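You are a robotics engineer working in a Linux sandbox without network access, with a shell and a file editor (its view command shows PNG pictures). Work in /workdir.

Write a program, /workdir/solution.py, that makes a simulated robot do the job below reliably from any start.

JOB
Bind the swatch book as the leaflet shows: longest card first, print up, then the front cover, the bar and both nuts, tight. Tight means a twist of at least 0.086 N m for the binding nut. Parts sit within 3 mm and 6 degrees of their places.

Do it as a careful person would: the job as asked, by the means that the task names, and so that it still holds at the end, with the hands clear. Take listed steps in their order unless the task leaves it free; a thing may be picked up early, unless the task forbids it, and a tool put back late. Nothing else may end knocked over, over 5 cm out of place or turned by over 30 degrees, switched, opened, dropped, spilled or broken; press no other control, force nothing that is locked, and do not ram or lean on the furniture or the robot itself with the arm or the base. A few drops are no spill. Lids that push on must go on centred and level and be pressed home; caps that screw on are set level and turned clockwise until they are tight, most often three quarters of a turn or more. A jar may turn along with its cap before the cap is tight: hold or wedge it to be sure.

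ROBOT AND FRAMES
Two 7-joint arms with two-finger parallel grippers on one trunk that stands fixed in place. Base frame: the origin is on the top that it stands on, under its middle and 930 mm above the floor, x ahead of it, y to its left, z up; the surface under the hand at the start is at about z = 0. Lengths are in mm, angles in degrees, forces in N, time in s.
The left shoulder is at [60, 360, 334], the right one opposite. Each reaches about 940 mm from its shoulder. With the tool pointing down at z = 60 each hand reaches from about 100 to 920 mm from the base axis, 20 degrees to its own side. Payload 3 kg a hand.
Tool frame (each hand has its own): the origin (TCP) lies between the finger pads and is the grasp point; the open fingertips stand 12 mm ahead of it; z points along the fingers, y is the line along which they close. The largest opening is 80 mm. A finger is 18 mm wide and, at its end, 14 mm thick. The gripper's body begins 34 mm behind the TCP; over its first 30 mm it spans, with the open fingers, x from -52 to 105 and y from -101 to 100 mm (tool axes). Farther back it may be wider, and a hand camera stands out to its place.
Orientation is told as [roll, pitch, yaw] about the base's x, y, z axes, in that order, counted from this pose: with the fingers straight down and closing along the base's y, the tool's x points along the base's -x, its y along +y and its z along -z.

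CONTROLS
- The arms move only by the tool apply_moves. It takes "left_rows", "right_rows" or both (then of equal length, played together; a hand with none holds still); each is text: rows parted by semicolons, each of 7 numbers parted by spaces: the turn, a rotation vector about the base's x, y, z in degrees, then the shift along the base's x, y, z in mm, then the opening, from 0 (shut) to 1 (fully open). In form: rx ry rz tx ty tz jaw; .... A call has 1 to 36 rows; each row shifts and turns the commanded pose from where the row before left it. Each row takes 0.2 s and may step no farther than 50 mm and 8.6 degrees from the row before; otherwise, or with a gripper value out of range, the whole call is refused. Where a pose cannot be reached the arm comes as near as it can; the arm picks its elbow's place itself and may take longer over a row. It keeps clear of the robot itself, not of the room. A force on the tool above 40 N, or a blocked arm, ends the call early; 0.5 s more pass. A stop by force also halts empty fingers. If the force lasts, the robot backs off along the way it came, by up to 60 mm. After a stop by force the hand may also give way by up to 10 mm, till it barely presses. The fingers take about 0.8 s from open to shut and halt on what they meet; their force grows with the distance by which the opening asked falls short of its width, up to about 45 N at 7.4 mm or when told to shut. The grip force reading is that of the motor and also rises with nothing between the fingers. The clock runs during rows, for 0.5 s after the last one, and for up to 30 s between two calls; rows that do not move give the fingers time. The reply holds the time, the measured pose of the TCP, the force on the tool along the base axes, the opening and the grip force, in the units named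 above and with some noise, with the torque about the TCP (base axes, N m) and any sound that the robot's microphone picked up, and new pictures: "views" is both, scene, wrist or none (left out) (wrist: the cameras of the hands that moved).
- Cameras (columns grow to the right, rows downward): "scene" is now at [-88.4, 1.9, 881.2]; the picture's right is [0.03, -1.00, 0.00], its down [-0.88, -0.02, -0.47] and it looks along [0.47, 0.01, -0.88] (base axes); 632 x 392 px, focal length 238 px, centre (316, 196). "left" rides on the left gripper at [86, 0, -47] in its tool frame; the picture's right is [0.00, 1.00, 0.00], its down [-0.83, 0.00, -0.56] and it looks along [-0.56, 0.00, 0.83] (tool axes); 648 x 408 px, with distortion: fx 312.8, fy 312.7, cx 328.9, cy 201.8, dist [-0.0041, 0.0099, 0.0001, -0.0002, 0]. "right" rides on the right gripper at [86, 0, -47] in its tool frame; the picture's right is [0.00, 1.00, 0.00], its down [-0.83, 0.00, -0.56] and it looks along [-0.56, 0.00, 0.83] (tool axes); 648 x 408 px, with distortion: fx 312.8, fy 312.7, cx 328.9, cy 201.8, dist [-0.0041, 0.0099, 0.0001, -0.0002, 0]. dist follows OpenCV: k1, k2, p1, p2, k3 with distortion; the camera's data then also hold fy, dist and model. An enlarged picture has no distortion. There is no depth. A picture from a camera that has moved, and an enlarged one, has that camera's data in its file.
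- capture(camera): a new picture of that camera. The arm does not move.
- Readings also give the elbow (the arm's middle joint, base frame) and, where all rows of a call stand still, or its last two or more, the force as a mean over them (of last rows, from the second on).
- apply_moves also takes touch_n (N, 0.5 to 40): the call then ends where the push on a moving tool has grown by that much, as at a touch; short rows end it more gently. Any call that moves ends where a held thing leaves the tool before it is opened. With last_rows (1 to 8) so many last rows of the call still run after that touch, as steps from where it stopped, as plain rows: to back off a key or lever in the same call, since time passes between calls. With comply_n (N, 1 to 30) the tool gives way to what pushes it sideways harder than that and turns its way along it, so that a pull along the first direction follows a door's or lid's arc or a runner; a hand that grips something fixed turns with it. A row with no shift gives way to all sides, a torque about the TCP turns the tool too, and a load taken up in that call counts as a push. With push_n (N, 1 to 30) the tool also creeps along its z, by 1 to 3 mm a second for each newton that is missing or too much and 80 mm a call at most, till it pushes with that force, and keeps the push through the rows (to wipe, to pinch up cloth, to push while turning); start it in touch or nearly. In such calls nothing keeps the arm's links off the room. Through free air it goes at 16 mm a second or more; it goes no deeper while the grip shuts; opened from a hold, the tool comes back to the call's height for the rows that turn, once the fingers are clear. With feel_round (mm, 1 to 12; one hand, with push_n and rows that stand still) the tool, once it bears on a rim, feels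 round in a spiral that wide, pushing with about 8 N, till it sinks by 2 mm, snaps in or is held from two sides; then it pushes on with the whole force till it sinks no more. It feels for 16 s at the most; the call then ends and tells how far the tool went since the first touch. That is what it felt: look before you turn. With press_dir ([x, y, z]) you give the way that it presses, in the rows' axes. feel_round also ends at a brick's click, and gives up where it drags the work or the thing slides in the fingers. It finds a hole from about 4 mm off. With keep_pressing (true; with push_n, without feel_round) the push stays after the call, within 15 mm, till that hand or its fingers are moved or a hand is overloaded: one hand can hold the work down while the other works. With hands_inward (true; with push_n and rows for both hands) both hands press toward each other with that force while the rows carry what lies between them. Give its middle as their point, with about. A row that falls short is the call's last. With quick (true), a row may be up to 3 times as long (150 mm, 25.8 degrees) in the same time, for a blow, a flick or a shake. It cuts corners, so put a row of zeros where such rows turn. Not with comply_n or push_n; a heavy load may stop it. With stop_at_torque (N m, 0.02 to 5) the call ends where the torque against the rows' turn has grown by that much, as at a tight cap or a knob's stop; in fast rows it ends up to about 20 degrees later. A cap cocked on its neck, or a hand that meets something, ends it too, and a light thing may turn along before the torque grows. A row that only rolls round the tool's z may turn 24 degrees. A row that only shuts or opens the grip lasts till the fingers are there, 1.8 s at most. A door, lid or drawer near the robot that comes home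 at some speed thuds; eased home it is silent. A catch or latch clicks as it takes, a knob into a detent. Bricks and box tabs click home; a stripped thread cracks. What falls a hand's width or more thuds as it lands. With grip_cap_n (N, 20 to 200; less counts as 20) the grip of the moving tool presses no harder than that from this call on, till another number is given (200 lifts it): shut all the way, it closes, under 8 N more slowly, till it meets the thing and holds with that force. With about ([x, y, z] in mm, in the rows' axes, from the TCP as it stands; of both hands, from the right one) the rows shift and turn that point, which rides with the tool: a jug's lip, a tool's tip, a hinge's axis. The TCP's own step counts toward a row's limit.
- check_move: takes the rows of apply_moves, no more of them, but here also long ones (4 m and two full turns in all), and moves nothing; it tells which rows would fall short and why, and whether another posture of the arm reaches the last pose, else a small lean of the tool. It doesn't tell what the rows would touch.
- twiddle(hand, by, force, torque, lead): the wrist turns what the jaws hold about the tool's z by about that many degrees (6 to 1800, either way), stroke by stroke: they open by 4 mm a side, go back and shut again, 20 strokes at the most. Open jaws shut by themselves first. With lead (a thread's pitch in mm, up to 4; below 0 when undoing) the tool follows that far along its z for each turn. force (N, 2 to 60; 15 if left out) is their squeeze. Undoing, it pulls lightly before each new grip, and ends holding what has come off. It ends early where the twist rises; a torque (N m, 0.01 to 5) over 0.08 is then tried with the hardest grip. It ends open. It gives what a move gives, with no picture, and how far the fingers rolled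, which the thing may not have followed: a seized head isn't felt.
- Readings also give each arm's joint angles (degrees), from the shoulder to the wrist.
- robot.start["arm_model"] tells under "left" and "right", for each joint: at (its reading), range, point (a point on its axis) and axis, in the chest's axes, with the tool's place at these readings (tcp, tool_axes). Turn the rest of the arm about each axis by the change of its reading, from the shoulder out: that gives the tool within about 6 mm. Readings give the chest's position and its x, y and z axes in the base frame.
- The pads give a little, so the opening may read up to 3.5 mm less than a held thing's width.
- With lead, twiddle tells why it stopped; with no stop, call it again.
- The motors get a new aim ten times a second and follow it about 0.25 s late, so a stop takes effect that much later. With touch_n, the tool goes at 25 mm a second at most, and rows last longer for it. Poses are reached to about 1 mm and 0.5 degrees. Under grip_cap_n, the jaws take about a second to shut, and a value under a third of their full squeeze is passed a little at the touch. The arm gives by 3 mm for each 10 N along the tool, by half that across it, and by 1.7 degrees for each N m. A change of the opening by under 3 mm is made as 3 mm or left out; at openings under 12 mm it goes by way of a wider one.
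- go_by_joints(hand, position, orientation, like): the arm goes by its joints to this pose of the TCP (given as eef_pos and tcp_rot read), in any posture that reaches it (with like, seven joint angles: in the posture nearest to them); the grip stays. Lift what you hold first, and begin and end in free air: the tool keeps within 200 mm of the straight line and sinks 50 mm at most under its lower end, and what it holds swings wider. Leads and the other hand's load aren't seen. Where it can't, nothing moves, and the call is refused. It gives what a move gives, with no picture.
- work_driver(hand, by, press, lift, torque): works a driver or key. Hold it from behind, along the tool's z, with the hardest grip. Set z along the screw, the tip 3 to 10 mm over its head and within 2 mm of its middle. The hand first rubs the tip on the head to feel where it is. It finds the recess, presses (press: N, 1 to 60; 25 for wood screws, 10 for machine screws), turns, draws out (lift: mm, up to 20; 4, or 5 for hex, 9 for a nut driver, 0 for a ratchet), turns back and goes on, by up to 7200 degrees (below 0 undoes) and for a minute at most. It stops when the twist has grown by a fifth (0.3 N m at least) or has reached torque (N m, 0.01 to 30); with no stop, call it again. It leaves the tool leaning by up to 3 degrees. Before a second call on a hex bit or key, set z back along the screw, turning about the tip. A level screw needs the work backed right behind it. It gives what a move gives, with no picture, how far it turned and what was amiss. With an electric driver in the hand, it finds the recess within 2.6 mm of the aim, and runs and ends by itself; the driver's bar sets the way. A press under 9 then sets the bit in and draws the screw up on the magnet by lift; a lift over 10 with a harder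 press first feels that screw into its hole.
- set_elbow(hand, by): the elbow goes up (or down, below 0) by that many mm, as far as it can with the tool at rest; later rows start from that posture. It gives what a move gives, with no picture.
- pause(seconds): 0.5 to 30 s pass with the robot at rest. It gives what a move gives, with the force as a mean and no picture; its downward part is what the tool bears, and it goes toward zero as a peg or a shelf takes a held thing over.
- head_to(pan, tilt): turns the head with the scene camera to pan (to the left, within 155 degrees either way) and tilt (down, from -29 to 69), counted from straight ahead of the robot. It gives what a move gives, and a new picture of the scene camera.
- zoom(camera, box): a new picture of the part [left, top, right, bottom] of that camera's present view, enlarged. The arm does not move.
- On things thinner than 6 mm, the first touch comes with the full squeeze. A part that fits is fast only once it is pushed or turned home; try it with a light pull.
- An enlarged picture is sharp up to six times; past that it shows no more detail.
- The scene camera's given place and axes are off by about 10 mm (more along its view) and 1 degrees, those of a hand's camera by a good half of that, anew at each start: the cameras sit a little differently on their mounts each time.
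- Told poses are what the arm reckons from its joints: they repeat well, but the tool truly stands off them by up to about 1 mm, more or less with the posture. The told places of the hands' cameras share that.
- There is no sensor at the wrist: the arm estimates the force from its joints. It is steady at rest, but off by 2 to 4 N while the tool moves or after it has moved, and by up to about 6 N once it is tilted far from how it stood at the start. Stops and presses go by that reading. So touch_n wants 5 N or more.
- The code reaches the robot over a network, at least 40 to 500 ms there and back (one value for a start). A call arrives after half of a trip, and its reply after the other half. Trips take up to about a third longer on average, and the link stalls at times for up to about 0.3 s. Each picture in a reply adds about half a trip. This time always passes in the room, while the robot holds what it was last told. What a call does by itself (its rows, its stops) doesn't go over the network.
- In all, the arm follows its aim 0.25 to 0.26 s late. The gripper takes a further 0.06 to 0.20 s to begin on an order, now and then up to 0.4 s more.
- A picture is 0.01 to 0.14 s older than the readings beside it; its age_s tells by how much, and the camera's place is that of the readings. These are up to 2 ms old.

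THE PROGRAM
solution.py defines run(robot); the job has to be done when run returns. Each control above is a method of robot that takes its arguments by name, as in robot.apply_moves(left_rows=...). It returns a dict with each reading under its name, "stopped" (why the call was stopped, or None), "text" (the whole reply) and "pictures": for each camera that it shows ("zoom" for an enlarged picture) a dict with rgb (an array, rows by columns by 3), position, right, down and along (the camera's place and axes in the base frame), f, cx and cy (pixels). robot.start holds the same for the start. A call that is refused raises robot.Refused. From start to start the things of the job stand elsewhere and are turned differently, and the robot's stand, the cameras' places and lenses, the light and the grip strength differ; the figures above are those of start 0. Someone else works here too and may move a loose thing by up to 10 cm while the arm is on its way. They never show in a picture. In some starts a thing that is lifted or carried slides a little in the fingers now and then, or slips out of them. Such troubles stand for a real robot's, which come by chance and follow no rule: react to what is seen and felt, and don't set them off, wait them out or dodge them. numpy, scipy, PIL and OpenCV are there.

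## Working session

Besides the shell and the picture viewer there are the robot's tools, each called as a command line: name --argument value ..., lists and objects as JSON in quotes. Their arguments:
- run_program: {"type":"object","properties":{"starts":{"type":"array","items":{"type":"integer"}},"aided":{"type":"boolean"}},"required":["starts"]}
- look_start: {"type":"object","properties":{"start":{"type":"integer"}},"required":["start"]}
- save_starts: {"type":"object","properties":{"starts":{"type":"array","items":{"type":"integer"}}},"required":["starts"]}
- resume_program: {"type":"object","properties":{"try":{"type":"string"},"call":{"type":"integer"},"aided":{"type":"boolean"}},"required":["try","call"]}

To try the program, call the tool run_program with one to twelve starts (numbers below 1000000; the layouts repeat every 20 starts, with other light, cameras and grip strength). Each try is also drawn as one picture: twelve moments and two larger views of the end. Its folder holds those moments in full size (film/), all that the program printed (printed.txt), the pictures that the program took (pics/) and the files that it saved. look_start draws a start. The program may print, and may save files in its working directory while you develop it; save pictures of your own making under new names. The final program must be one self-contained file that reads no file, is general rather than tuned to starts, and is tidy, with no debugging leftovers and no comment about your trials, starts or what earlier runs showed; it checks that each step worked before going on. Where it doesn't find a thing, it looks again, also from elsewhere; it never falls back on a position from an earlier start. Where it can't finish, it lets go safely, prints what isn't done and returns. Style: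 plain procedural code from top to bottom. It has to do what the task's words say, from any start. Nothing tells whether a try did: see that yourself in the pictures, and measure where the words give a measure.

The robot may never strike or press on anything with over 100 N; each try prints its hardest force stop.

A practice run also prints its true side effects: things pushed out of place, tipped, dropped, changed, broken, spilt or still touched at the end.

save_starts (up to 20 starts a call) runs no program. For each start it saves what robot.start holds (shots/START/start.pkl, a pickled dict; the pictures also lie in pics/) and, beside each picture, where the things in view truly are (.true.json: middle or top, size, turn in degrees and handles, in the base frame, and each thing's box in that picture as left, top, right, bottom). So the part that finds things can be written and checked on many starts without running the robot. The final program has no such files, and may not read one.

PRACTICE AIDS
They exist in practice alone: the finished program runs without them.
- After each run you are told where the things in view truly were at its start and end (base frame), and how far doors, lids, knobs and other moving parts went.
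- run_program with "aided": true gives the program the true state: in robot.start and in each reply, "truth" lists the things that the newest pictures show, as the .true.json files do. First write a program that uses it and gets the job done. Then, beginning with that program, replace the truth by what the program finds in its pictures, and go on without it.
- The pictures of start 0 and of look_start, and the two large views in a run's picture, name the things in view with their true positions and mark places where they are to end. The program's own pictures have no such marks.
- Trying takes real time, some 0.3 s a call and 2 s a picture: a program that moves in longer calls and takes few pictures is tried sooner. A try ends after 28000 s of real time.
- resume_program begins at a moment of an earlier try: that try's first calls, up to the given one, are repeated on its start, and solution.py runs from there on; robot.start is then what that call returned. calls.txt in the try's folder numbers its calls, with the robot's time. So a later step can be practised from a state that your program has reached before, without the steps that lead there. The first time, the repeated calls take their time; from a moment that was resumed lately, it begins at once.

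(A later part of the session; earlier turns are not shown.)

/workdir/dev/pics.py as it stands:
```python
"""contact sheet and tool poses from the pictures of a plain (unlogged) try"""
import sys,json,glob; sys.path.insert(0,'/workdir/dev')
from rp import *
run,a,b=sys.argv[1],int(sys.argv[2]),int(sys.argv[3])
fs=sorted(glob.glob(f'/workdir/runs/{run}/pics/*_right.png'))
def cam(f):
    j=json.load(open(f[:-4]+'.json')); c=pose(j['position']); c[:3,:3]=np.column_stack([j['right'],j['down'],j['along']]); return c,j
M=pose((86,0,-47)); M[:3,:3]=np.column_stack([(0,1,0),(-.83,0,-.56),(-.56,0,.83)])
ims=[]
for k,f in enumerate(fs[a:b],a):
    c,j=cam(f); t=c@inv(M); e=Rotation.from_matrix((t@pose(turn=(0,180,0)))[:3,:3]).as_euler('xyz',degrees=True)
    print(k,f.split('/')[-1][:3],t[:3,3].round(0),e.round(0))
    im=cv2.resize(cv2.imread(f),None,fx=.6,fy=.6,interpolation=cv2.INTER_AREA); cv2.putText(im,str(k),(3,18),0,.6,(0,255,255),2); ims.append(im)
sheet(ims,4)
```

run_program --starts '[180,181,182,183,184,185,186,187,188,189,190,191]'

```text
start 180: the program ran to its end; ended at 109 s after 58 calls; force stops 0; side effects: none; picture: runs/044_start180/film.png
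truly, at the start (base frame, mm): back cover middle [325.0, 5.0, 34.0], turned -90.0 degrees; red sample card middle [435.0, -107.0, 21.0], turned -90.0 degrees; blue sample card middle [310.0, 195.0, 21.0], turned -90.0 degrees; green sample card middle [305.0, -185.0, 21.0], turned -90.0 degrees; white sample card middle [450.0, 117.0, 21.0], turned -90.0 degrees; purple sample card middle [295.0, 117.0, 21.0], turned -90.0 degrees; orange sample card middle [460.0, -185.0, 21.0], turned -90.0 degrees; yellow sample card middle [465.0, 195.0, 21.0], turned -90.0 degrees; front cover middle [280.0, -107.0, 21.0], turned -90.0 degrees; binding bar middle [450.0, 5.0, 15.0], turned 0.0 degrees; binding nut middle [505.0, 33.0, 17.0], turned -90.0 degrees; binding nut middle [488.0, -5.0, 17.0], turned 88.0 degrees; swatch book leaflet middle [672.0, -14.0, 133.0], turned -94.0 degrees; printed sheet middle [555.0, 509.0, 113.0], its own corners [[750.0, 316.0, 113.0], [658.0, 764.0, 113.0], [359.0, 702.0, 113.0], [452.0, 255.0, 113.0]], 100% lying open; printed sheet middle [555.0, 513.0, 114.0], its own corners [[749.0, 318.0, 114.0], [660.0, 766.0, 114.0], [361.0, 707.0, 114.0], [450.0, 259.0, 114.0]], 100% lying open; printed sheet middle [555.0, 516.0, 115.0], its own corners [[750.0, 322.0, 115.0], [659.0, 770.0, 114.0], [360.0, 710.0, 114.0], [451.0, 262.0, 114.0]], 100% lying open
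truly, at the end (base frame, mm): back cover middle [325.0, 5.0, 34.0], turned -90.0 degrees; red sample card middle [330.0, 5.0, 17.0], turned -90.0 degrees; blue sample card middle [334.0, 63.0, 15.0], turned -98.0 degrees; green sample card middle [305.0, -185.0, 21.0], turned -90.0 degrees; white sample card middle [450.0, 117.0, 21.0], turned -90.0 degrees; purple sample card middle [295.0, 117.0, 21.0], turned -90.0 degrees; orange sample card middle [460.0, -185.0, 21.0], turned -90.0 degrees; yellow sample card middle [465.0, 195.0, 21.0], turned -90.0 degrees; front cover middle [280.0, -107.0, 21.0], turned -90.0 degrees; binding bar middle [450.0, 5.0, 15.0], turned 0.0 degrees; binding nut middle [505.0, 33.0, 17.0], turned -90.0 degrees; binding nut middle [488.0, -5.0, 17.0], turned 88.0 degrees; beige work board middle [375.0, 5.0, 10.0], turned -90.0 degrees; printed sheet middle [555.0, 539.0, 118.0], its own corners [[750.0, 345.0, 118.0], [659.0, 793.0, 118.0], [360.0, 732.0, 118.0], [451.0, 285.0, 118.0]], 100% lying open; printed sheet middle [555.0, 536.0, 118.0], its own corners [[748.0, 341.0, 118.0], [661.0, 789.0, 118.0], [361.0, 731.0, 118.0], [449.0, 282.0, 118.0]], 100% lying open; printed sheet middle [555.0, 532.0, 117.0], its own corners [[750.0, 338.0, 117.0], [659.0, 786.0, 117.0], [360.0, 726.0, 117.0], [451.0, 278.0, 117.0]], 100% lying open
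Not done: blue card, green card, white card, purple card, orange card, yellow card, front cover, bar, outer nut, inner nut

start 181: the program ran to its end; ended at 354 s after 169 calls; force stops 3, the hardest at 40 N; side effects: swatch back tipped; picture: runs/044_start181/film.png
truly, at the start (base frame, mm): back cover middle [325.0, -45.0, 34.0], turned -90.0 degrees; red sample card middle [435.0, -157.0, 21.0], turned -90.0 degrees; blue sample card middle [310.0, 145.0, 21.0], turned -90.0 degrees; green sample card middle [305.0, -235.0, 21.0], turned -90.0 degrees; white sample card middle [450.0, 67.0, 21.0], turned -90.0 degrees; purple sample card middle [295.0, 67.0, 21.0], turned -90.0 degrees; orange sample card middle [460.0, -235.0, 21.0], turned -90.0 degrees; yellow sample card middle [465.0, 145.0, 21.0], turned -90.0 degrees; front cover middle [280.0, -157.0, 21.0], turned -90.0 degrees; binding bar middle [450.0, -45.0, 15.0], turned 0.0 degrees; binding nut middle [505.0, -17.0, 17.0], turned -90.0 degrees; binding nut middle [505.0, -73.0, 17.0], turned -90.0 degrees; sponge middle [510.0, -360.0, 16.0]; outsize tag pack middle [390.0, -350.0, 18.0], turned 174.0 degrees; printed sheet middle [555.0, 459.0, 113.0], its own corners [[751.0, 266.0, 113.0], [658.0, 714.0, 113.0], [359.0, 652.0, 113.0], [452.0, 204.0, 113.0]], 100% lying open; printed sheet middle [555.0, 462.0, 114.0], its own corners [[749.0, 268.0, 114.0], [660.0, 716.0, 114.0], [361.0, 657.0, 114.0], [450.0, 209.0, 114.0]], 100% lying open
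truly, at the end (base frame, mm): back cover middle [291.0, -89.0, 27.0], turned 96.0 degrees; red sample card middle [295.0, -80.0, 33.0], turned 96.0 degrees; blue sample card middle [300.0, -82.0, 32.0], turned 96.0 degrees; green sample card middle [306.0, -84.0, 30.0], turned 96.0 degrees; white sample card middle [311.0, -86.0, 28.0], turned 96.0 degrees; purple sample card middle [316.0, -88.0, 26.0], turned 96.0 degrees; orange sample card middle [310.0, -236.0, 16.0], turned -90.0 degrees; yellow sample card middle [463.0, 164.0, 21.0], turned -93.0 degrees; front cover middle [261.0, -127.0, 21.0], turned -93.0 degrees; binding bar middle [437.0, -24.0, 15.0], turned -3.0 degrees; binding nut middle [493.0, 0.0, 17.0], turned -93.0 degrees; binding nut middle [490.0, -55.0, 17.0], turned -93.0 degrees; rubber stamp middle [280.0, -340.0, 39.0], turned -90.0 degrees; outsize tag pack middle [390.0, -350.0, 18.0], turned 174.0 degrees; printed sheet middle [555.0, 489.0, 118.0], its own corners [[750.0, 295.0, 118.0], [659.0, 743.0, 118.0], [360.0, 682.0, 118.0], [451.0, 234.0, 118.0]], 100% lying open; printed sheet middle [555.0, 485.0, 118.0], its own corners [[748.0, 290.0, 118.0], [661.0, 739.0, 118.0], [362.0, 681.0, 118.0], [449.0, 232.0, 118.0]], 100% lying open
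Not done: orange card, yellow card, front cover, bar, outer nut, inner nut

start 182: the program ran to its end; ended at 735 s after 247 calls; force stops 0; side effects: none; picture: runs/044_start182/film.png
truly, at the start (base frame, mm): back cover middle [325.0, 5.0, 34.0], turned -90.0 degrees; red sample card middle [435.0, -107.0, 21.0], turned -90.0 degrees; blue sample card middle [310.0, 195.0, 21.0], turned -90.0 degrees; green sample card middle [305.0, -185.0, 21.0], turned -90.0 degrees; white sample card middle [450.0, 117.0, 21.0], turned -90.0 degrees; purple sample card middle [295.0, 117.0, 21.0], turned -90.0 degrees; orange sample card middle [460.0, -185.0, 21.0], turned -90.0 degrees; yellow sample card middle [465.0, 195.0, 21.0], turned -90.0 degrees; front cover middle [280.0, -107.0, 21.0], turned -90.0 degrees; binding bar middle [450.0, 5.0, 15.0], turned 0.0 degrees; binding nut middle [525.0, 33.0, 17.0], turned -70.0 degrees; binding nut middle [505.0, -23.0, 17.0], turned -90.0 degrees; printed sheet middle [555.0, 509.0, 113.0], its own corners [[750.0, 316.0, 113.0], [658.0, 764.0, 113.0], [359.0, 702.0, 113.0], [452.0, 255.0, 113.0]], 100% lying open; printed sheet middle [555.0, 513.0, 114.0], its own corners [[749.0, 318.0, 114.0], [660.0, 766.0, 114.0], [361.0, 707.0, 114.0], [450.0, 259.0, 114.0]], 100% lying open; printed sheet middle [555.0, 516.0, 115.0], its own corners [[750.0, 322.0, 115.0], [659.0, 770.0, 114.0], [360.0, 710.0, 114.0], [451.0, 262.0, 114.0]], 100% lying open; printed sheet middle [555.0, 519.0, 115.0], its own corners [[748.0, 324.0, 115.0], [661.0, 773.0, 115.0], [361.0, 714.0, 115.0], [449.0, 266.0, 115.0]], 100% lying open
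truly, at the end (base frame, mm): back cover middle [325.0, 5.0, 34.0], turned -90.0 degrees; red sample card middle [330.0, 5.0, 16.0], turned -89.0 degrees; blue sample card middle [335.0, 5.0, 19.0], turned -90.0 degrees; green sample card middle [340.0, 5.0, 22.0], turned -90.0 degrees; white sample card middle [345.0, 5.0, 25.0], turned -90.0 degrees; purple sample card middle [350.0, 5.0, 28.0], turned -90.0 degrees; orange sample card middle [355.0, 5.0, 31.0], turned -90.0 degrees; yellow sample card middle [360.0, 5.0, 34.0], turned -90.0 degrees; front cover middle [365.0, 5.0, 37.0], turned -90.0 degrees; binding bar middle [372.0, 5.0, 43.0], turned 90.0 degrees; binding nut middle [396.0, 6.0, 53.0], turned -92.0 degrees; binding nut middle [348.0, 5.0, 53.0], turned -113.0 degrees; beige work board middle [375.0, 5.0, 10.0], turned -90.0 degrees; printed sheet middle [555.0, 539.0, 118.0], its own corners [[750.0, 345.0, 118.0], [659.0, 793.0, 118.0], [360.0, 732.0, 118.0], [451.0, 285.0, 118.0]], 100% lying open; printed sheet middle [555.0, 536.0, 118.0], its own corners [[748.0, 341.0, 118.0], [661.0, 789.0, 118.0], [361.0, 731.0, 118.0], [449.0, 282.0, 118.0]], 100% lying open; printed sheet middle [555.0, 532.0, 117.0], its own corners [[750.0, 338.0, 117.0], [659.0, 786.0, 117.0], [360.0, 726.0, 117.0], [451.0, 278.0, 117.0]], 100% lying open
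The book is bound and both nuts are tight.

start 183: the program ran to its end; ended at 757 s after 250 calls; force stops 0; side effects: none; picture: runs/044_start183/film.png
truly, at the start (base frame, mm): back cover middle [325.0, 5.0, 34.0], turned -90.0 degrees; red sample card middle [435.0, -107.0, 21.0], turned -90.0 degrees; blue sample card middle [310.0, 195.0, 21.0], turned -90.0 degrees; green sample card middle [305.0, -185.0, 21.0], turned -90.0 degrees; white sample card middle [450.0, 117.0, 21.0], turned -90.0 degrees; purple sample card middle [295.0, 117.0, 21.0], turned -90.0 degrees; orange sample card middle [460.0, -185.0, 21.0], turned -90.0 degrees; yellow sample card middle [465.0, 195.0, 21.0], turned -90.0 degrees; front cover middle [280.0, -107.0, 21.0], turned -90.0 degrees; binding bar middle [450.0, 5.0, 15.0], turned 0.0 degrees; binding nut middle [505.0, 33.0, 17.0], turned -90.0 degrees; binding nut middle [505.0, -23.0, 17.0], turned -90.0 degrees; sponge middle [510.0, -310.0, 16.0]; swatch book leaflet middle [663.0, -27.0, 133.0], turned -91.0 degrees; job card middle [670.0, -320.0, 0.0], its own corners [[708.0, -384.0, 0.0], [708.0, -256.0, 0.0], [632.0, -256.0, 0.0], [632.0, -384.0, 0.0]], 100% lying open; beige work board middle [375.0, 5.0, 10.0], turned -90.0 degrees
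truly, at the end (base frame, mm): back cover middle [325.0, 5.0, 34.0], turned -90.0 degrees; red sample card middle [330.0, 5.0, 16.0], turned -89.0 degrees; blue sample card middle [335.0, 5.0, 19.0], turned -90.0 degrees; green sample card middle [340.0, 5.0, 22.0], turned -90.0 degrees; white sample card middle [345.0, 5.0, 25.0], turned -90.0 degrees; purple sample card middle [350.0, 5.0, 28.0], turned -90.0 degrees; orange sample card middle [355.0, 5.0, 31.0], turned -90.0 degrees; yellow sample card middle [360.0, 5.0, 34.0], turned -90.0 degrees; front cover middle [365.0, 5.0, 37.0], turned -90.0 degrees; binding bar middle [372.0, 5.0, 43.0], turned 90.0 degrees; binding nut middle [348.0, 5.0, 53.0], turned -110.0 degrees; binding nut middle [396.0, 5.0, 53.0], turned -114.0 degrees; beige work board middle [375.0, 5.0, 10.0], turned -90.0 degrees; printed sheet middle [555.0, 539.0, 118.0], its own corners [[750.0, 345.0, 118.0], [659.0, 793.0, 118.0], [360.0, 732.0, 118.0], [451.0, 284.0, 118.0]], 100% lying open; printed sheet middle [555.0, 535.0, 118.0], its own corners [[748.0, 340.0, 118.0], [661.0, 789.0, 118.0], [362.0, 731.0, 118.0], [449.0, 282.0, 118.0]], 100% lying open; printed sheet middle [555.0, 532.0, 117.0], its own corners [[750.0, 338.0, 117.0], [659.0, 786.0, 117.0], [360.0, 726.0, 117.0], [451.0, 278.0, 117.0]], 100% lying open
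The book is bound and both nuts are tight.

start 184: the program ran to its end; ended at 804 s after 255 calls; force stops 0; side effects: none; picture: runs/044_start184/film.png
truly, at the start (base frame, mm): back cover middle [325.0, 55.0, 34.0], turned -90.0 degrees; red sample card middle [435.0, -57.0, 21.0], turned -90.0 degrees; blue sample card middle [310.0, 245.0, 21.0], turned -90.0 degrees; green sample card middle [305.0, -135.0, 21.0], turned -90.0 degrees; white sample card middle [450.0, 167.0, 21.0], turned -90.0 degrees; purple sample card middle [295.0, 167.0, 21.0], turned -90.0 degrees; orange sample card middle [460.0, -135.0, 21.0], turned -90.0 degrees; yellow sample card middle [465.0, 245.0, 21.0], turned -90.0 degrees; front cover middle [280.0, -57.0, 21.0], turned -90.0 degrees; binding bar middle [450.0, 55.0, 15.0], turned 0.0 degrees; binding nut middle [523.0, 75.0, 17.0], turned 78.0 degrees; binding nut middle [505.0, 27.0, 17.0], turned -90.0 degrees; sponge middle [510.0, -260.0, 16.0]; swatch book leaflet middle [671.0, 20.0, 133.0], turned -85.0 degrees; printed sheet middle [555.0, 559.0, 113.0], its own corners [[750.0, 366.0, 113.0], [658.0, 814.0, 113.0], [359.0, 752.0, 113.0], [452.0, 305.0, 113.0]], 100% lying open; printed sheet middle [555.0, 563.0, 114.0], its own corners [[749.0, 368.0, 114.0], [660.0, 816.0, 114.0], [361.0, 757.0, 114.0], [450.0, 309.0, 114.0]], 100% lying open
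truly, at the end (base frame, mm): back cover middle [325.0, 55.0, 34.0], turned -90.0 degrees; red sample card middle [330.0, 55.0, 16.0], turned -89.0 degrees; blue sample card middle [335.0, 55.0, 19.0], turned -89.0 degrees; green sample card middle [340.0, 55.0, 22.0], turned -90.0 degrees; white sample card middle [345.0, 55.0, 25.0], turned -90.0 degrees; purple sample card middle [350.0, 55.0, 28.0], turned -89.0 degrees; orange sample card middle [355.0, 55.0, 31.0], turned -90.0 degrees; yellow sample card middle [360.0, 55.0, 34.0], turned -90.0 degrees; front cover middle [365.0, 55.0, 37.0], turned -89.0 degrees; binding bar middle [372.0, 55.0, 43.0], turned 91.0 degrees; binding nut middle [348.0, 55.0, 53.0], turned 54.0 degrees; binding nut middle [396.0, 55.0, 53.0], turned -110.0 degrees; beige work board middle [375.0, 55.0, 10.0], turned -90.0 degrees; printed sheet middle [555.0, 589.0, 118.0], its own corners [[750.0, 395.0, 118.0], [659.0, 843.0, 118.0], [360.0, 782.0, 118.0], [451.0, 335.0, 118.0]], 100% lying open; printed sheet middle [555.0, 586.0, 118.0], its own corners [[748.0, 391.0, 118.0], [661.0, 839.0, 118.0], [361.0, 781.0, 118.0], [449.0, 332.0, 118.0]], 100% lying open; printed sheet middle [555.0, 582.0, 117.0], its own corners [[750.0, 388.0, 117.0], [659.0, 836.0, 117.0], [360.0, 776.0, 117.0], [451.0, 328.0, 117.0]], 100% lying open
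The book is bound and both nuts are tight.

start 185: the program ran to its end; ended at 798 s after 261 calls; force stops 0; side effects: none; picture: runs/044_start185/film.png
truly, at the start (base frame, mm): back cover middle [325.0, -45.0, 34.0], turned -90.0 degrees; red sample card middle [435.0, -157.0, 21.0], turned -90.0 degrees; blue sample card middle [310.0, 145.0, 21.0], turned -90.0 degrees; green sample card middle [305.0, -235.0, 21.0], turned -90.0 degrees; white sample card middle [450.0, 67.0, 21.0], turned -90.0 degrees; purple sample card middle [295.0, 67.0, 21.0], turned -90.0 degrees; orange sample card middle [460.0, -235.0, 21.0], turned -90.0 degrees; yellow sample card middle [465.0, 145.0, 21.0], turned -90.0 degrees; front cover middle [280.0, -157.0, 21.0], turned -90.0 degrees; binding bar middle [450.0, -45.0, 15.0], turned 0.0 degrees; binding nut middle [505.0, -1.0, 17.0], turned 113.0 degrees; binding nut middle [505.0, -73.0, 17.0], turned -90.0 degrees; swatch book leaflet middle [669.0, -45.0, 133.0], turned -92.0 degrees; sponge middle [510.0, -360.0, 16.0]; job card middle [670.0, -370.0, 0.0], its own corners [[708.0, -434.0, 0.0], [708.0, -306.0, 0.0], [632.0, -306.0, 0.0], [632.0, -434.0, 0.0]], 100% lying open; printed sheet middle [555.0, 459.0, 113.0], its own corners [[751.0, 266.0, 113.0], [658.0, 714.0, 113.0], [359.0, 652.0, 113.0], [452.0, 204.0, 113.0]], 100% lying open
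truly, at the end (base frame, mm): back cover middle [326.0, -46.0, 34.0], turned -90.0 degrees; red sample card middle [331.0, -46.0, 16.0], turned -90.0 degrees; blue sample card middle [335.0, -46.0, 19.0], turned -90.0 degrees; green sample card middle [340.0, -46.0, 22.0], turned -90.0 degrees; white sample card middle [345.0, -46.0, 25.0], turned -90.0 degrees; purple sample card middle [351.0, -46.0, 28.0], turned -90.0 degrees; orange sample card middle [355.0, -46.0, 31.0], turned -90.0 degrees; yellow sample card middle [360.0, -46.0, 34.0], turned -90.0 degrees; front cover middle [365.0, -46.0, 37.0], turned -90.0 degrees; binding bar middle [372.0, -46.0, 43.0], turned 90.0 degrees; binding nut middle [349.0, -46.0, 53.0], turned 95.0 degrees; binding nut middle [397.0, -46.0, 53.0], turned -112.0 degrees; beige work board middle [375.0, -45.0, 10.0], turned -90.0 degrees; printed sheet middle [555.0, 489.0, 118.0], its own corners [[750.0, 295.0, 118.0], [659.0, 743.0, 118.0], [360.0, 682.0, 118.0], [451.0, 234.0, 118.0]], 100% lying open; printed sheet middle [555.0, 485.0, 118.0], its own corners [[748.0, 290.0, 118.0], [661.0, 739.0, 118.0], [362.0, 681.0, 118.0], [449.0, 232.0, 118.0]], 100% lying open; printed sheet middle [555.0, 482.0, 117.0], its own corners [[750.0, 288.0, 117.0], [659.0, 736.0, 117.0], [360.0, 676.0, 117.0], [451.0, 228.0, 117.0]], 100% lying open
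The book is bound and both nuts are tight.

start 186: the program ran to its end; ended at 787 s after 260 calls; force stops 0; side effects: none; picture: runs/044_start186/film.png
truly, at the start (base frame, mm): back cover middle [325.0, 5.0, 34.0], turned -90.0 degrees; red sample card middle [435.0, -107.0, 21.0], turned -90.0 degrees; blue sample card middle [310.0, 195.0, 21.0], turned -90.0 degrees; green sample card middle [305.0, -185.0, 21.0], turned -90.0 degrees; white sample card middle [450.0, 117.0, 21.0], turned -90.0 degrees; purple sample card middle [295.0, 117.0, 21.0], turned -90.0 degrees; orange sample card middle [460.0, -185.0, 21.0], turned -90.0 degrees; yellow sample card middle [465.0, 195.0, 21.0], turned -90.0 degrees; front cover middle [280.0, -107.0, 21.0], turned -90.0 degrees; binding bar middle [450.0, 5.0, 15.0], turned 0.0 degrees; binding nut middle [505.0, 33.0, 17.0], turned -90.0 degrees; binding nut middle [486.0, -33.0, 17.0], turned -174.0 degrees; sponge middle [510.0, -310.0, 16.0]; job card middle [670.0, -320.0, 0.0], its own corners [[708.0, -384.0, 0.0], [708.0, -256.0, 0.0], [632.0, -256.0, 0.0], [632.0, -384.0, 0.0]], 100% lying open; outsize tag pack middle [390.0, -300.0, 18.0], turned 174.0 degrees; printed sheet middle [555.0, 509.0, 113.0], its own corners [[751.0, 316.0, 113.0], [658.0, 764.0, 113.0], [359.0, 702.0, 113.0], [452.0, 254.0, 113.0]], 100% lying open
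truly, at the end (base frame, mm): back cover middle [325.0, 5.0, 34.0], turned -90.0 degrees; red sample card middle [330.0, 5.0, 16.0], turned -89.0 degrees; blue sample card middle [335.0, 5.0, 19.0], turned -90.0 degrees; green sample card middle [340.0, 5.0, 22.0], turned -90.0 degrees; white sample card middle [345.0, 5.0, 25.0], turned -89.0 degrees; purple sample card middle [350.0, 4.0, 28.0], turned -89.0 degrees; orange sample card middle [355.0, 5.0, 31.0], turned -89.0 degrees; yellow sample card middle [360.0, 5.0, 34.0], turned -90.0 degrees; front cover middle [365.0, 5.0, 37.0], turned -90.0 degrees; binding bar middle [373.0, 5.0, 43.0], turned 90.0 degrees; binding nut middle [348.0, 5.0, 53.0], turned -114.0 degrees; binding nut middle [396.0, 5.0, 53.0], turned 167.0 degrees; beige work board middle [375.0, 5.0, 10.0], turned -90.0 degrees; printed sheet middle [555.0, 539.0, 118.0], its own corners [[750.0, 345.0, 118.0], [659.0, 793.0, 118.0], [360.0, 732.0, 118.0], [451.0, 284.0, 118.0]], 100% lying open; printed sheet middle [555.0, 535.0, 118.0], its own corners [[748.0, 340.0, 118.0], [661.0, 789.0, 118.0], [362.0, 731.0, 118.0], [449.0, 282.0, 118.0]], 100% lying open; printed sheet middle [555.0, 532.0, 117.0], its own corners [[750.0, 338.0, 117.0], [659.0, 786.0, 117.0], [360.0, 726.0, 117.0], [451.0, 278.0, 117.0]], 100% lying open
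The book is bound and both nuts are tight.

start 187: the program ran to its end; ended at 591 s after 221 calls; force stops 0; side effects: none; picture: runs/044_start187/film.png
truly, at the start (base frame, mm): back cover middle [325.0, 5.0, 34.0], turned -90.0 degrees; red sample card middle [435.0, -107.0, 21.0], turned -90.0 degrees; blue sample card middle [310.0, 195.0, 21.0], turned -90.0 degrees; green sample card middle [305.0, -185.0, 21.0], turned -90.0 degrees; white sample card middle [450.0, 117.0, 21.0], turned -90.0 degrees; purple sample card middle [295.0, 117.0, 21.0], turned -90.0 degrees; orange sample card middle [460.0, -185.0, 21.0], turned -90.0 degrees; yellow sample card middle [465.0, 195.0, 21.0], turned -90.0 degrees; front cover middle [280.0, -107.0, 21.0], turned -90.0 degrees; binding bar middle [458.0, 24.0, 15.0], turned 159.0 degrees; binding nut middle [505.0, 33.0, 17.0], turned -90.0 degrees; binding nut middle [514.0, -14.0, 17.0], turned 77.0 degrees; printed sheet middle [555.0, 509.0, 113.0], its own corners [[751.0, 316.0, 113.0], [658.0, 764.0, 113.0], [359.0, 702.0, 113.0], [452.0, 254.0, 113.0]], 100% lying open; sponge middle [510.0, -310.0, 16.0]; printed sheet middle [555.0, 512.0, 114.0], its own corners [[749.0, 318.0, 114.0], [660.0, 766.0, 114.0], [361.0, 707.0, 114.0], [450.0, 259.0, 114.0]], 100% lying open; printed sheet middle [555.0, 516.0, 115.0], its own corners [[750.0, 322.0, 115.0], [659.0, 770.0, 114.0], [360.0, 710.0, 114.0], [451.0, 262.0, 114.0]], 100% lying open
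truly, at the end (base frame, mm): back cover middle [325.0, 5.0, 34.0], turned -90.0 degrees; red sample card middle [330.0, 5.0, 16.0], turned -90.0 degrees; blue sample card middle [335.0, 5.0, 19.0], turned -90.0 degrees; green sample card middle [340.0, 5.0, 22.0], turned -90.0 degrees; white sample card middle [345.0, 5.0, 25.0], turned -90.0 degrees; purple sample card middle [349.0, 4.0, 28.0], turned -90.0 degrees; orange sample card middle [355.0, 4.0, 31.0], turned -90.0 degrees; yellow sample card middle [360.0, 4.0, 34.0], turned -90.0 degrees; front cover middle [365.0, 5.0, 37.0], turned -90.0 degrees; binding bar middle [372.0, 4.0, 43.0], turned -90.0 degrees; binding nut middle [396.0, 5.0, 53.0], turned -164.0 degrees; binding nut middle [514.0, -14.0, 17.0], turned 77.0 degrees; beige work board middle [375.0, 5.0, 10.0], turned -90.0 degrees; printed sheet middle [555.0, 539.0, 118.0], its own corners [[750.0, 345.0, 118.0], [659.0, 793.0, 118.0], [360.0, 732.0, 118.0], [451.0, 284.0, 118.0]], 100% lying open; printed sheet middle [555.0, 535.0, 118.0], its own corners [[748.0, 340.0, 118.0], [661.0, 789.0, 118.0], [362.0, 731.0, 118.0], [449.0, 282.0, 118.0]], 100% lying open; printed sheet middle [555.0, 532.0, 117.0], its own corners [[750.0, 338.0, 117.0], [659.0, 786.0, 117.0], [360.0, 726.0, 117.0], [451.0, 278.0, 117.0]], 100% lying open
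The robot refused a call: the controller broke the call off; the robot may have moved
Not done: outer nut, inner nut

start 188: the program ran to its end; ended at 768 s after 249 calls; force stops 0; side effects: none; picture: runs/044_start188/film.png
truly, at the start (base frame, mm): back cover middle [325.0, 5.0, 34.0], turned -90.0 degrees; red sample card middle [435.0, -107.0, 21.0], turned -90.0 degrees; blue sample card middle [310.0, 195.0, 21.0], turned -90.0 degrees; green sample card middle [305.0, -185.0, 21.0], turned -90.0 degrees; white sample card middle [450.0, 117.0, 21.0], turned -90.0 degrees; purple sample card middle [295.0, 117.0, 21.0], turned -90.0 degrees; orange sample card middle [460.0, -185.0, 21.0], turned -90.0 degrees; yellow sample card middle [465.0, 195.0, 21.0], turned -90.0 degrees; front cover middle [280.0, -107.0, 21.0], turned -90.0 degrees; binding bar middle [450.0, 5.0, 15.0], turned 0.0 degrees; binding nut middle [505.0, 33.0, 17.0], turned -90.0 degrees; binding nut middle [493.0, -42.0, 17.0], turned -104.0 degrees; sponge middle [510.0, -310.0, 16.0]; outsize tag pack middle [390.0, -300.0, 18.0], turned 174.0 degrees; job card middle [670.0, -320.0, 0.0], its own corners [[708.0, -383.0, 0.0], [708.0, -256.0, 0.0], [632.0, -256.0, 0.0], [632.0, -383.0, 0.0]], 100% lying open; rubber stamp middle [280.0, -290.0, 39.0], turned -90.0 degrees
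truly, at the end (base frame, mm): back cover middle [325.0, 5.0, 34.0], turned -90.0 degrees; red sample card middle [330.0, 5.0, 16.0], turned -90.0 degrees; blue sample card middle [335.0, 5.0, 19.0], turned -90.0 degrees; green sample card middle [340.0, 5.0, 22.0], turned -89.0 degrees; white sample card middle [345.0, 5.0, 25.0], turned -89.0 degrees; purple sample card middle [350.0, 5.0, 28.0], turned -90.0 degrees; orange sample card middle [355.0, 5.0, 31.0], turned -90.0 degrees; yellow sample card middle [360.0, 5.0, 34.0], turned -89.0 degrees; front cover middle [365.0, 5.0, 37.0], turned -90.0 degrees; binding bar middle [372.0, 5.0, 43.0], turned 90.0 degrees; binding nut middle [348.0, 5.0, 53.0], turned -111.0 degrees; binding nut middle [396.0, 6.0, 53.0], turned -113.0 degrees; beige work board middle [375.0, 5.0, 10.0], turned -90.0 degrees; printed sheet middle [555.0, 539.0, 118.0], its own corners [[750.0, 345.0, 118.0], [659.0, 793.0, 118.0], [360.0, 732.0, 118.0], [451.0, 285.0, 118.0]], 100% lying open; printed sheet middle [555.0, 536.0, 118.0], its own corners [[748.0, 341.0, 118.0], [661.0, 789.0, 118.0], [361.0, 731.0, 118.0], [449.0, 282.0, 118.0]], 100% lying open; printed sheet middle [555.0, 532.0, 117.0], its own corners [[750.0, 338.0, 117.0], [659.0, 786.0, 117.0], [360.0, 726.0, 117.0], [451.0, 278.0, 117.0]], 100% lying open
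The book is bound and both nuts are tight.

start 189: the program ran to its end; ended at 766 s after 252 calls; force stops 0; side effects: none; picture: runs/044_start189/film.png
truly, at the start (base frame, mm): back cover middle [275.0, 55.0, 34.0], turned -90.0 degrees; red sample card middle [385.0, -57.0, 21.0], turned -90.0 degrees; blue sample card middle [260.0, 245.0, 21.0], turned -90.0 degrees; green sample card middle [255.0, -135.0, 21.0], turned -90.0 degrees; white sample card middle [400.0, 167.0, 21.0], turned -90.0 degrees; purple sample card middle [245.0, 167.0, 21.0], turned -90.0 degrees; orange sample card middle [410.0, -135.0, 21.0], turned -90.0 degrees; yellow sample card middle [415.0, 245.0, 21.0], turned -90.0 degrees; front cover middle [230.0, -57.0, 21.0], turned -90.0 degrees; binding bar middle [400.0, 55.0, 15.0], turned 0.0 degrees; binding nut middle [455.0, 83.0, 17.0], turned -90.0 degrees; binding nut middle [471.0, 15.0, 17.0], turned -77.0 degrees; job card middle [620.0, -270.0, 0.0], its own corners [[658.0, -334.0, 0.0], [658.0, -206.0, 0.0], [582.0, -206.0, 0.0], [582.0, -334.0, 0.0]], 100% lying open; swatch book leaflet middle [617.0, 56.0, 133.0], turned -93.0 degrees; sponge middle [460.0, -260.0, 16.0]; printed sheet middle [505.0, 559.0, 113.0], its own corners [[701.0, 366.0, 113.0], [608.0, 814.0, 113.0], [309.0, 752.0, 113.0], [402.0, 304.0, 113.0]], 100% lying open
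truly, at the end (base frame, mm): back cover middle [275.0, 55.0, 34.0], turned -90.0 degrees; red sample card middle [279.0, 54.0, 16.0], turned -89.0 degrees; blue sample card middle [284.0, 55.0, 19.0], turned -90.0 degrees; green sample card middle [290.0, 55.0, 22.0], turned -89.0 degrees; white sample card middle [294.0, 55.0, 25.0], turned -89.0 degrees; purple sample card middle [300.0, 55.0, 28.0], turned -89.0 degrees; orange sample card middle [305.0, 55.0, 31.0], turned -89.0 degrees; yellow sample card middle [310.0, 55.0, 34.0], turned -89.0 degrees; front cover middle [315.0, 55.0, 37.0], turned -89.0 degrees; binding bar middle [322.0, 55.0, 43.0], turned 91.0 degrees; binding nut middle [346.0, 55.0, 53.0], turned -113.0 degrees; binding nut middle [298.0, 55.0, 53.0], turned -105.0 degrees; beige work board middle [325.0, 55.0, 10.0], turned -90.0 degrees; printed sheet middle [505.0, 589.0, 118.0], its own corners [[700.0, 395.0, 118.0], [609.0, 843.0, 118.0], [310.0, 782.0, 118.0], [401.0, 334.0, 118.0]], 100% lying open; printed sheet middle [505.0, 585.0, 118.0], its own corners [[698.0, 390.0, 118.0], [611.0, 839.0, 118.0], [312.0, 781.0, 118.0], [399.0, 332.0, 118.0]], 100% lying open; printed sheet middle [505.0, 582.0, 117.0], its own corners [[700.0, 388.0, 117.0], [609.0, 836.0, 117.0], [310.0, 776.0, 117.0], [401.0, 328.0, 117.0]], 100% lying open
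The book is bound and both nuts are tight.

start 190: the program ran to its end; ended at 784 s after 253 calls; force stops 0; side effects: none; picture: runs/044_start190/film.png
truly, at the start (base frame, mm): back cover middle [325.0, 5.0, 34.0], turned -90.0 degrees; red sample card middle [435.0, -107.0, 21.0], turned -90.0 degrees; blue sample card middle [310.0, 195.0, 21.0], turned -90.0 degrees; green sample card middle [305.0, -185.0, 21.0], turned -90.0 degrees; white sample card middle [450.0, 117.0, 21.0], turned -90.0 degrees; purple sample card middle [295.0, 117.0, 21.0], turned -90.0 degrees; orange sample card middle [460.0, -185.0, 21.0], turned -90.0 degrees; yellow sample card middle [465.0, 195.0, 21.0], turned -90.0 degrees; front cover middle [280.0, -107.0, 21.0], turned -90.0 degrees; binding bar middle [450.0, 5.0, 15.0], turned 0.0 degrees; binding nut middle [505.0, 33.0, 17.0], turned -90.0 degrees; binding nut middle [505.0, -23.0, 17.0], turned -90.0 degrees; sponge middle [510.0, -310.0, 16.0]; printed sheet middle [555.0, 509.0, 113.0], its own corners [[750.0, 316.0, 113.0], [658.0, 764.0, 113.0], [359.0, 702.0, 113.0], [452.0, 255.0, 113.0]], 100% lying open; swatch book leaflet middle [680.0, 17.0, 133.0], turned -88.0 degrees; outsize tag pack middle [390.0, -300.0, 18.0], turned 174.0 degrees
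truly, at the end (base frame, mm): back cover middle [325.0, 5.0, 34.0], turned -90.0 degrees; red sample card middle [331.0, 5.0, 16.0], turned -90.0 degrees; blue sample card middle [335.0, 6.0, 19.0], turned -90.0 degrees; green sample card middle [341.0, 6.0, 22.0], turned -90.0 degrees; white sample card middle [345.0, 6.0, 25.0], turned -90.0 degrees; purple sample card middle [350.0, 6.0, 28.0], turned -90.0 degrees; orange sample card middle [355.0, 6.0, 31.0], turned -90.0 degrees; yellow sample card middle [360.0, 6.0, 34.0], turned -90.0 degrees; front cover middle [365.0, 6.0, 37.0], turned -90.0 degrees; binding bar middle [372.0, 6.0, 43.0], turned 90.0 degrees; binding nut middle [348.0, 5.0, 53.0], turned -113.0 degrees; binding nut middle [396.0, 5.0, 53.0], turned -113.0 degrees; beige work board middle [375.0, 5.0, 10.0], turned -90.0 degrees; printed sheet middle [555.0, 539.0, 118.0], its own corners [[750.0, 345.0, 118.0], [659.0, 793.0, 118.0], [360.0, 732.0, 118.0], [451.0, 285.0, 118.0]], 100% lying open; printed sheet middle [555.0, 536.0, 118.0], its own corners [[748.0, 341.0, 118.0], [661.0, 789.0, 118.0], [361.0, 731.0, 118.0], [449.0, 282.0, 118.0]], 100% lying open; printed sheet middle [555.0, 532.0, 117.0], its own corners [[750.0, 338.0, 117.0], [659.0, 786.0, 117.0], [360.0, 726.0, 117.0], [451.0, 278.0, 117.0]], 100% lying open
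The book is bound and both nuts are tight.

start 191: the program ran to its end; ended at 280 s after 149 calls; force stops 0; side effects: none; picture: runs/044_start191/film.png
truly, at the start (base frame, mm): back cover middle [325.0, -95.0, 34.0], turned -90.0 degrees; red sample card middle [435.0, -207.0, 21.0], turned -90.0 degrees; blue sample card middle [310.0, 95.0, 21.0], turned -90.0 degrees; green sample card middle [305.0, -285.0, 21.0], turned -90.0 degrees; white sample card middle [450.0, 17.0, 21.0], turned -90.0 degrees; purple sample card middle [295.0, 17.0, 21.0], turned -90.0 degrees; orange sample card middle [460.0, -285.0, 21.0], turned -90.0 degrees; yellow sample card middle [465.0, 95.0, 21.0], turned -90.0 degrees; front cover middle [280.0, -207.0, 21.0], turned -90.0 degrees; binding bar middle [450.0, -95.0, 15.0], turned 0.0 degrees; binding nut middle [495.0, -80.0, 17.0], turned -157.0 degrees; binding nut middle [491.0, -125.0, 17.0], turned -15.0 degrees; swatch book leaflet middle [676.0, -87.0, 133.0], turned -91.0 degrees; sponge middle [510.0, -410.0, 16.0]; outsize tag pack middle [390.0, -400.0, 18.0], turned 174.0 degrees; rubber stamp middle [280.0, -390.0, 39.0], turned -90.0 degrees
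truly, at the end (base frame, mm): back cover middle [325.0, -95.0, 34.0], turned -90.0 degrees; red sample card middle [330.0, -96.0, 16.0], turned -89.0 degrees; blue sample card middle [335.0, -95.0, 19.0], turned -90.0 degrees; green sample card middle [340.0, -95.0, 22.0], turned -90.0 degrees; white sample card middle [345.0, -95.0, 25.0], turned -89.0 degrees; purple sample card middle [350.0, -95.0, 28.0], turned -90.0 degrees; orange sample card middle [355.0, -95.0, 31.0], turned -91.0 degrees; yellow sample card middle [376.0, -33.0, 14.0], turned -94.0 degrees; front cover middle [280.0, -207.0, 21.0], turned -90.0 degrees; binding bar middle [450.0, -95.0, 15.0], turned 0.0 degrees; binding nut middle [495.0, -80.0, 17.0], turned -157.0 degrees; binding nut middle [491.0, -125.0, 17.0], turned -15.0 degrees; beige work board middle [375.0, -95.0, 10.0], turned -90.0 degrees; swatch book leaflet middle [676.0, -87.0, 133.0], turned -91.0 degrees; printed sheet middle [555.0, 439.0, 118.0], its own corners [[750.0, 245.0, 118.0], [659.0, 693.0, 118.0], [360.0, 632.0, 118.0], [451.0, 185.0, 118.0]], 100% lying open; printed sheet middle [555.0, 436.0, 118.0], its own corners [[748.0, 241.0, 118.0], [661.0, 689.0, 118.0], [361.0, 631.0, 118.0], [449.0, 182.0, 118.0]], 100% lying open
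Not done: yellow card, front cover, bar, outer nut, inner nut
```

```bash
cd /workdir; for r in runs/044_*; do echo $r $(wc -l < $r/calls.txt) $(grep -c twiddle $r/calls.txt) $(cat $r/printed.txt); done
```

```text
runs/044_start180 58 0 Not done: blue card, green card, white card, purple card, orange card, yellow card, front cover, bar, outer nut, inner nut
runs/044_start181 169 0 Not done: orange card, yellow card, front cover, bar, outer nut, inner nut
runs/044_start182 247 8 The book is bound and both nuts are tight.
runs/044_start183 250 8 The book is bound and both nuts are tight.
runs/044_start184 255 8 The book is bound and both nuts are tight.
runs/044_start185 261 8 The book is bound and both nuts are tight.
runs/044_start186 260 8 The book is bound and both nuts are tight.
runs/044_start187 220 2 The robot refused a call: the controller broke the call off; the robot may have moved Not done: outer nut, inner nut
runs/044_start188 249 8 The book is bound and both nuts are tight.
runs/044_start189 252 8 The book is bound and both nuts are tight.
runs/044_start190 253 8 The book is bound and both nuts are tight.
runs/044_start191 149 0 Not done: yellow card, front cover, bar, outer nut, inner nut
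```

```bash
cd /workdir; md5sum solution.py src/final_044.py; export OMP_NUM_THREADS=1; python3 dev/pics.py 044_start180 19 40; cp /tmp/m.png /tmp/m180.png; tail -16 runs/044_start180/calls.txt | tr '\n' ';'; echo; python3 dev/pics.py 044_start191 50 70; cp /tmp/m.png /tmp/m191.png; tail -26 runs/044_start191/calls.txt | tr '\n' ';'; echo; tail -14 runs/044_start187/calls.txt | tr '\n' ';'
```

```text
715173abf2a52067934dd39c7abe6d96  solution.py
715173abf2a52067934dd39c7abe6d96  src/final_044.py
19 052 [381.   6.  29.] [-0.  4.  0.]
20 056 [382.   6.  92.] [-0.  0.  0.]
21 059 [357. 195.  90.] [ 0. -0.  0.]
22 062 [357. 196.  26.] [-0. -0.  0.]
23 067 [383.   6.  76.] [-0. -0.  0.]
24 070 [336.   6. 150.] [-0. 15.  0.]
25 073 [367.  59.  89.] [ 0. -0. -7.]
43 79.8 s apply_moves;44 80.6 s apply_moves;45 82.3 s apply_moves;46 83.0 s apply_moves;47 86.2 s apply_moves;48 87.0 s apply_moves;49 88.4 s apply_moves;50 91.1 s apply_moves;51 92.9 s apply_moves;52 93.7 s apply_moves;53 95.1 s apply_moves;54 96.7 s apply_moves;55 97.4 s apply_moves;56 102.8 s apply_moves;57 103.6 s apply_moves;58 108.9 s apply_moves;
50 152 [383. -94. 108.] [-0. -1. -0.]
51 154 [424.  97.  91.] [  -0.   20. -180.]
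52 157 [423.  95.  26.] [   0.   20. -180.]
53 161 [408.  17.  75.] [ -0.  20. 180.]
54 166 [450.  18. 150.] [ 0. 15.  0.]
55 168 [474.  17.  90.] [-0. -0.  0.]
56 170 [474.  18.  26.] [-0. -0.  0.]
57 175 [397. -78.  75.] [ 0. -0.  0.]
58 178 [376. -77. 150.] [ 0. 15.  0.]
59 180 [419. -35.  88.] [-0. 20. -4.]
124 226.7 s apply_moves;125 227.5 s apply_moves;126 232.8 s apply_moves;127 233.6 s apply_moves;128 235.8 s apply_moves;129 238.7 s apply_moves;130 239.7 s apply_moves;131 240.6 s apply_moves;132 243.2 s apply_moves;133 244.3 s apply_moves;134 250.9 s apply_moves;135 251.7 s apply_moves;136 254.7 s apply_moves;137 255.6 s apply_moves;138 259.0 s apply_moves;139 259.9 s apply_moves;140 261.7 s apply_moves;141 264.3 s apply_moves;142 265.8 s apply_moves;143 266.7 s apply_moves;144 268.2 s apply_moves;145 269.9 s apply_moves;146 270.8 s apply_moves;147 275.4 s apply_moves;148 276.3 s apply_moves;149 280.0 s apply_moves;
207 385.4 s apply_moves;208 386.3 s apply_moves;209 387.2 s apply_moves;210 388.1 s apply_moves;211 391.5 s apply_moves;212 453.8 s twiddle;213 457.4 s apply_moves;214 458.3 s apply_moves;215 461.7 s apply_moves;216 523.8 s twiddle;217 527.5 s apply_moves;218 528.5 s apply_moves;219 532.0 s apply_moves;220 590.9 s apply_moves;
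```

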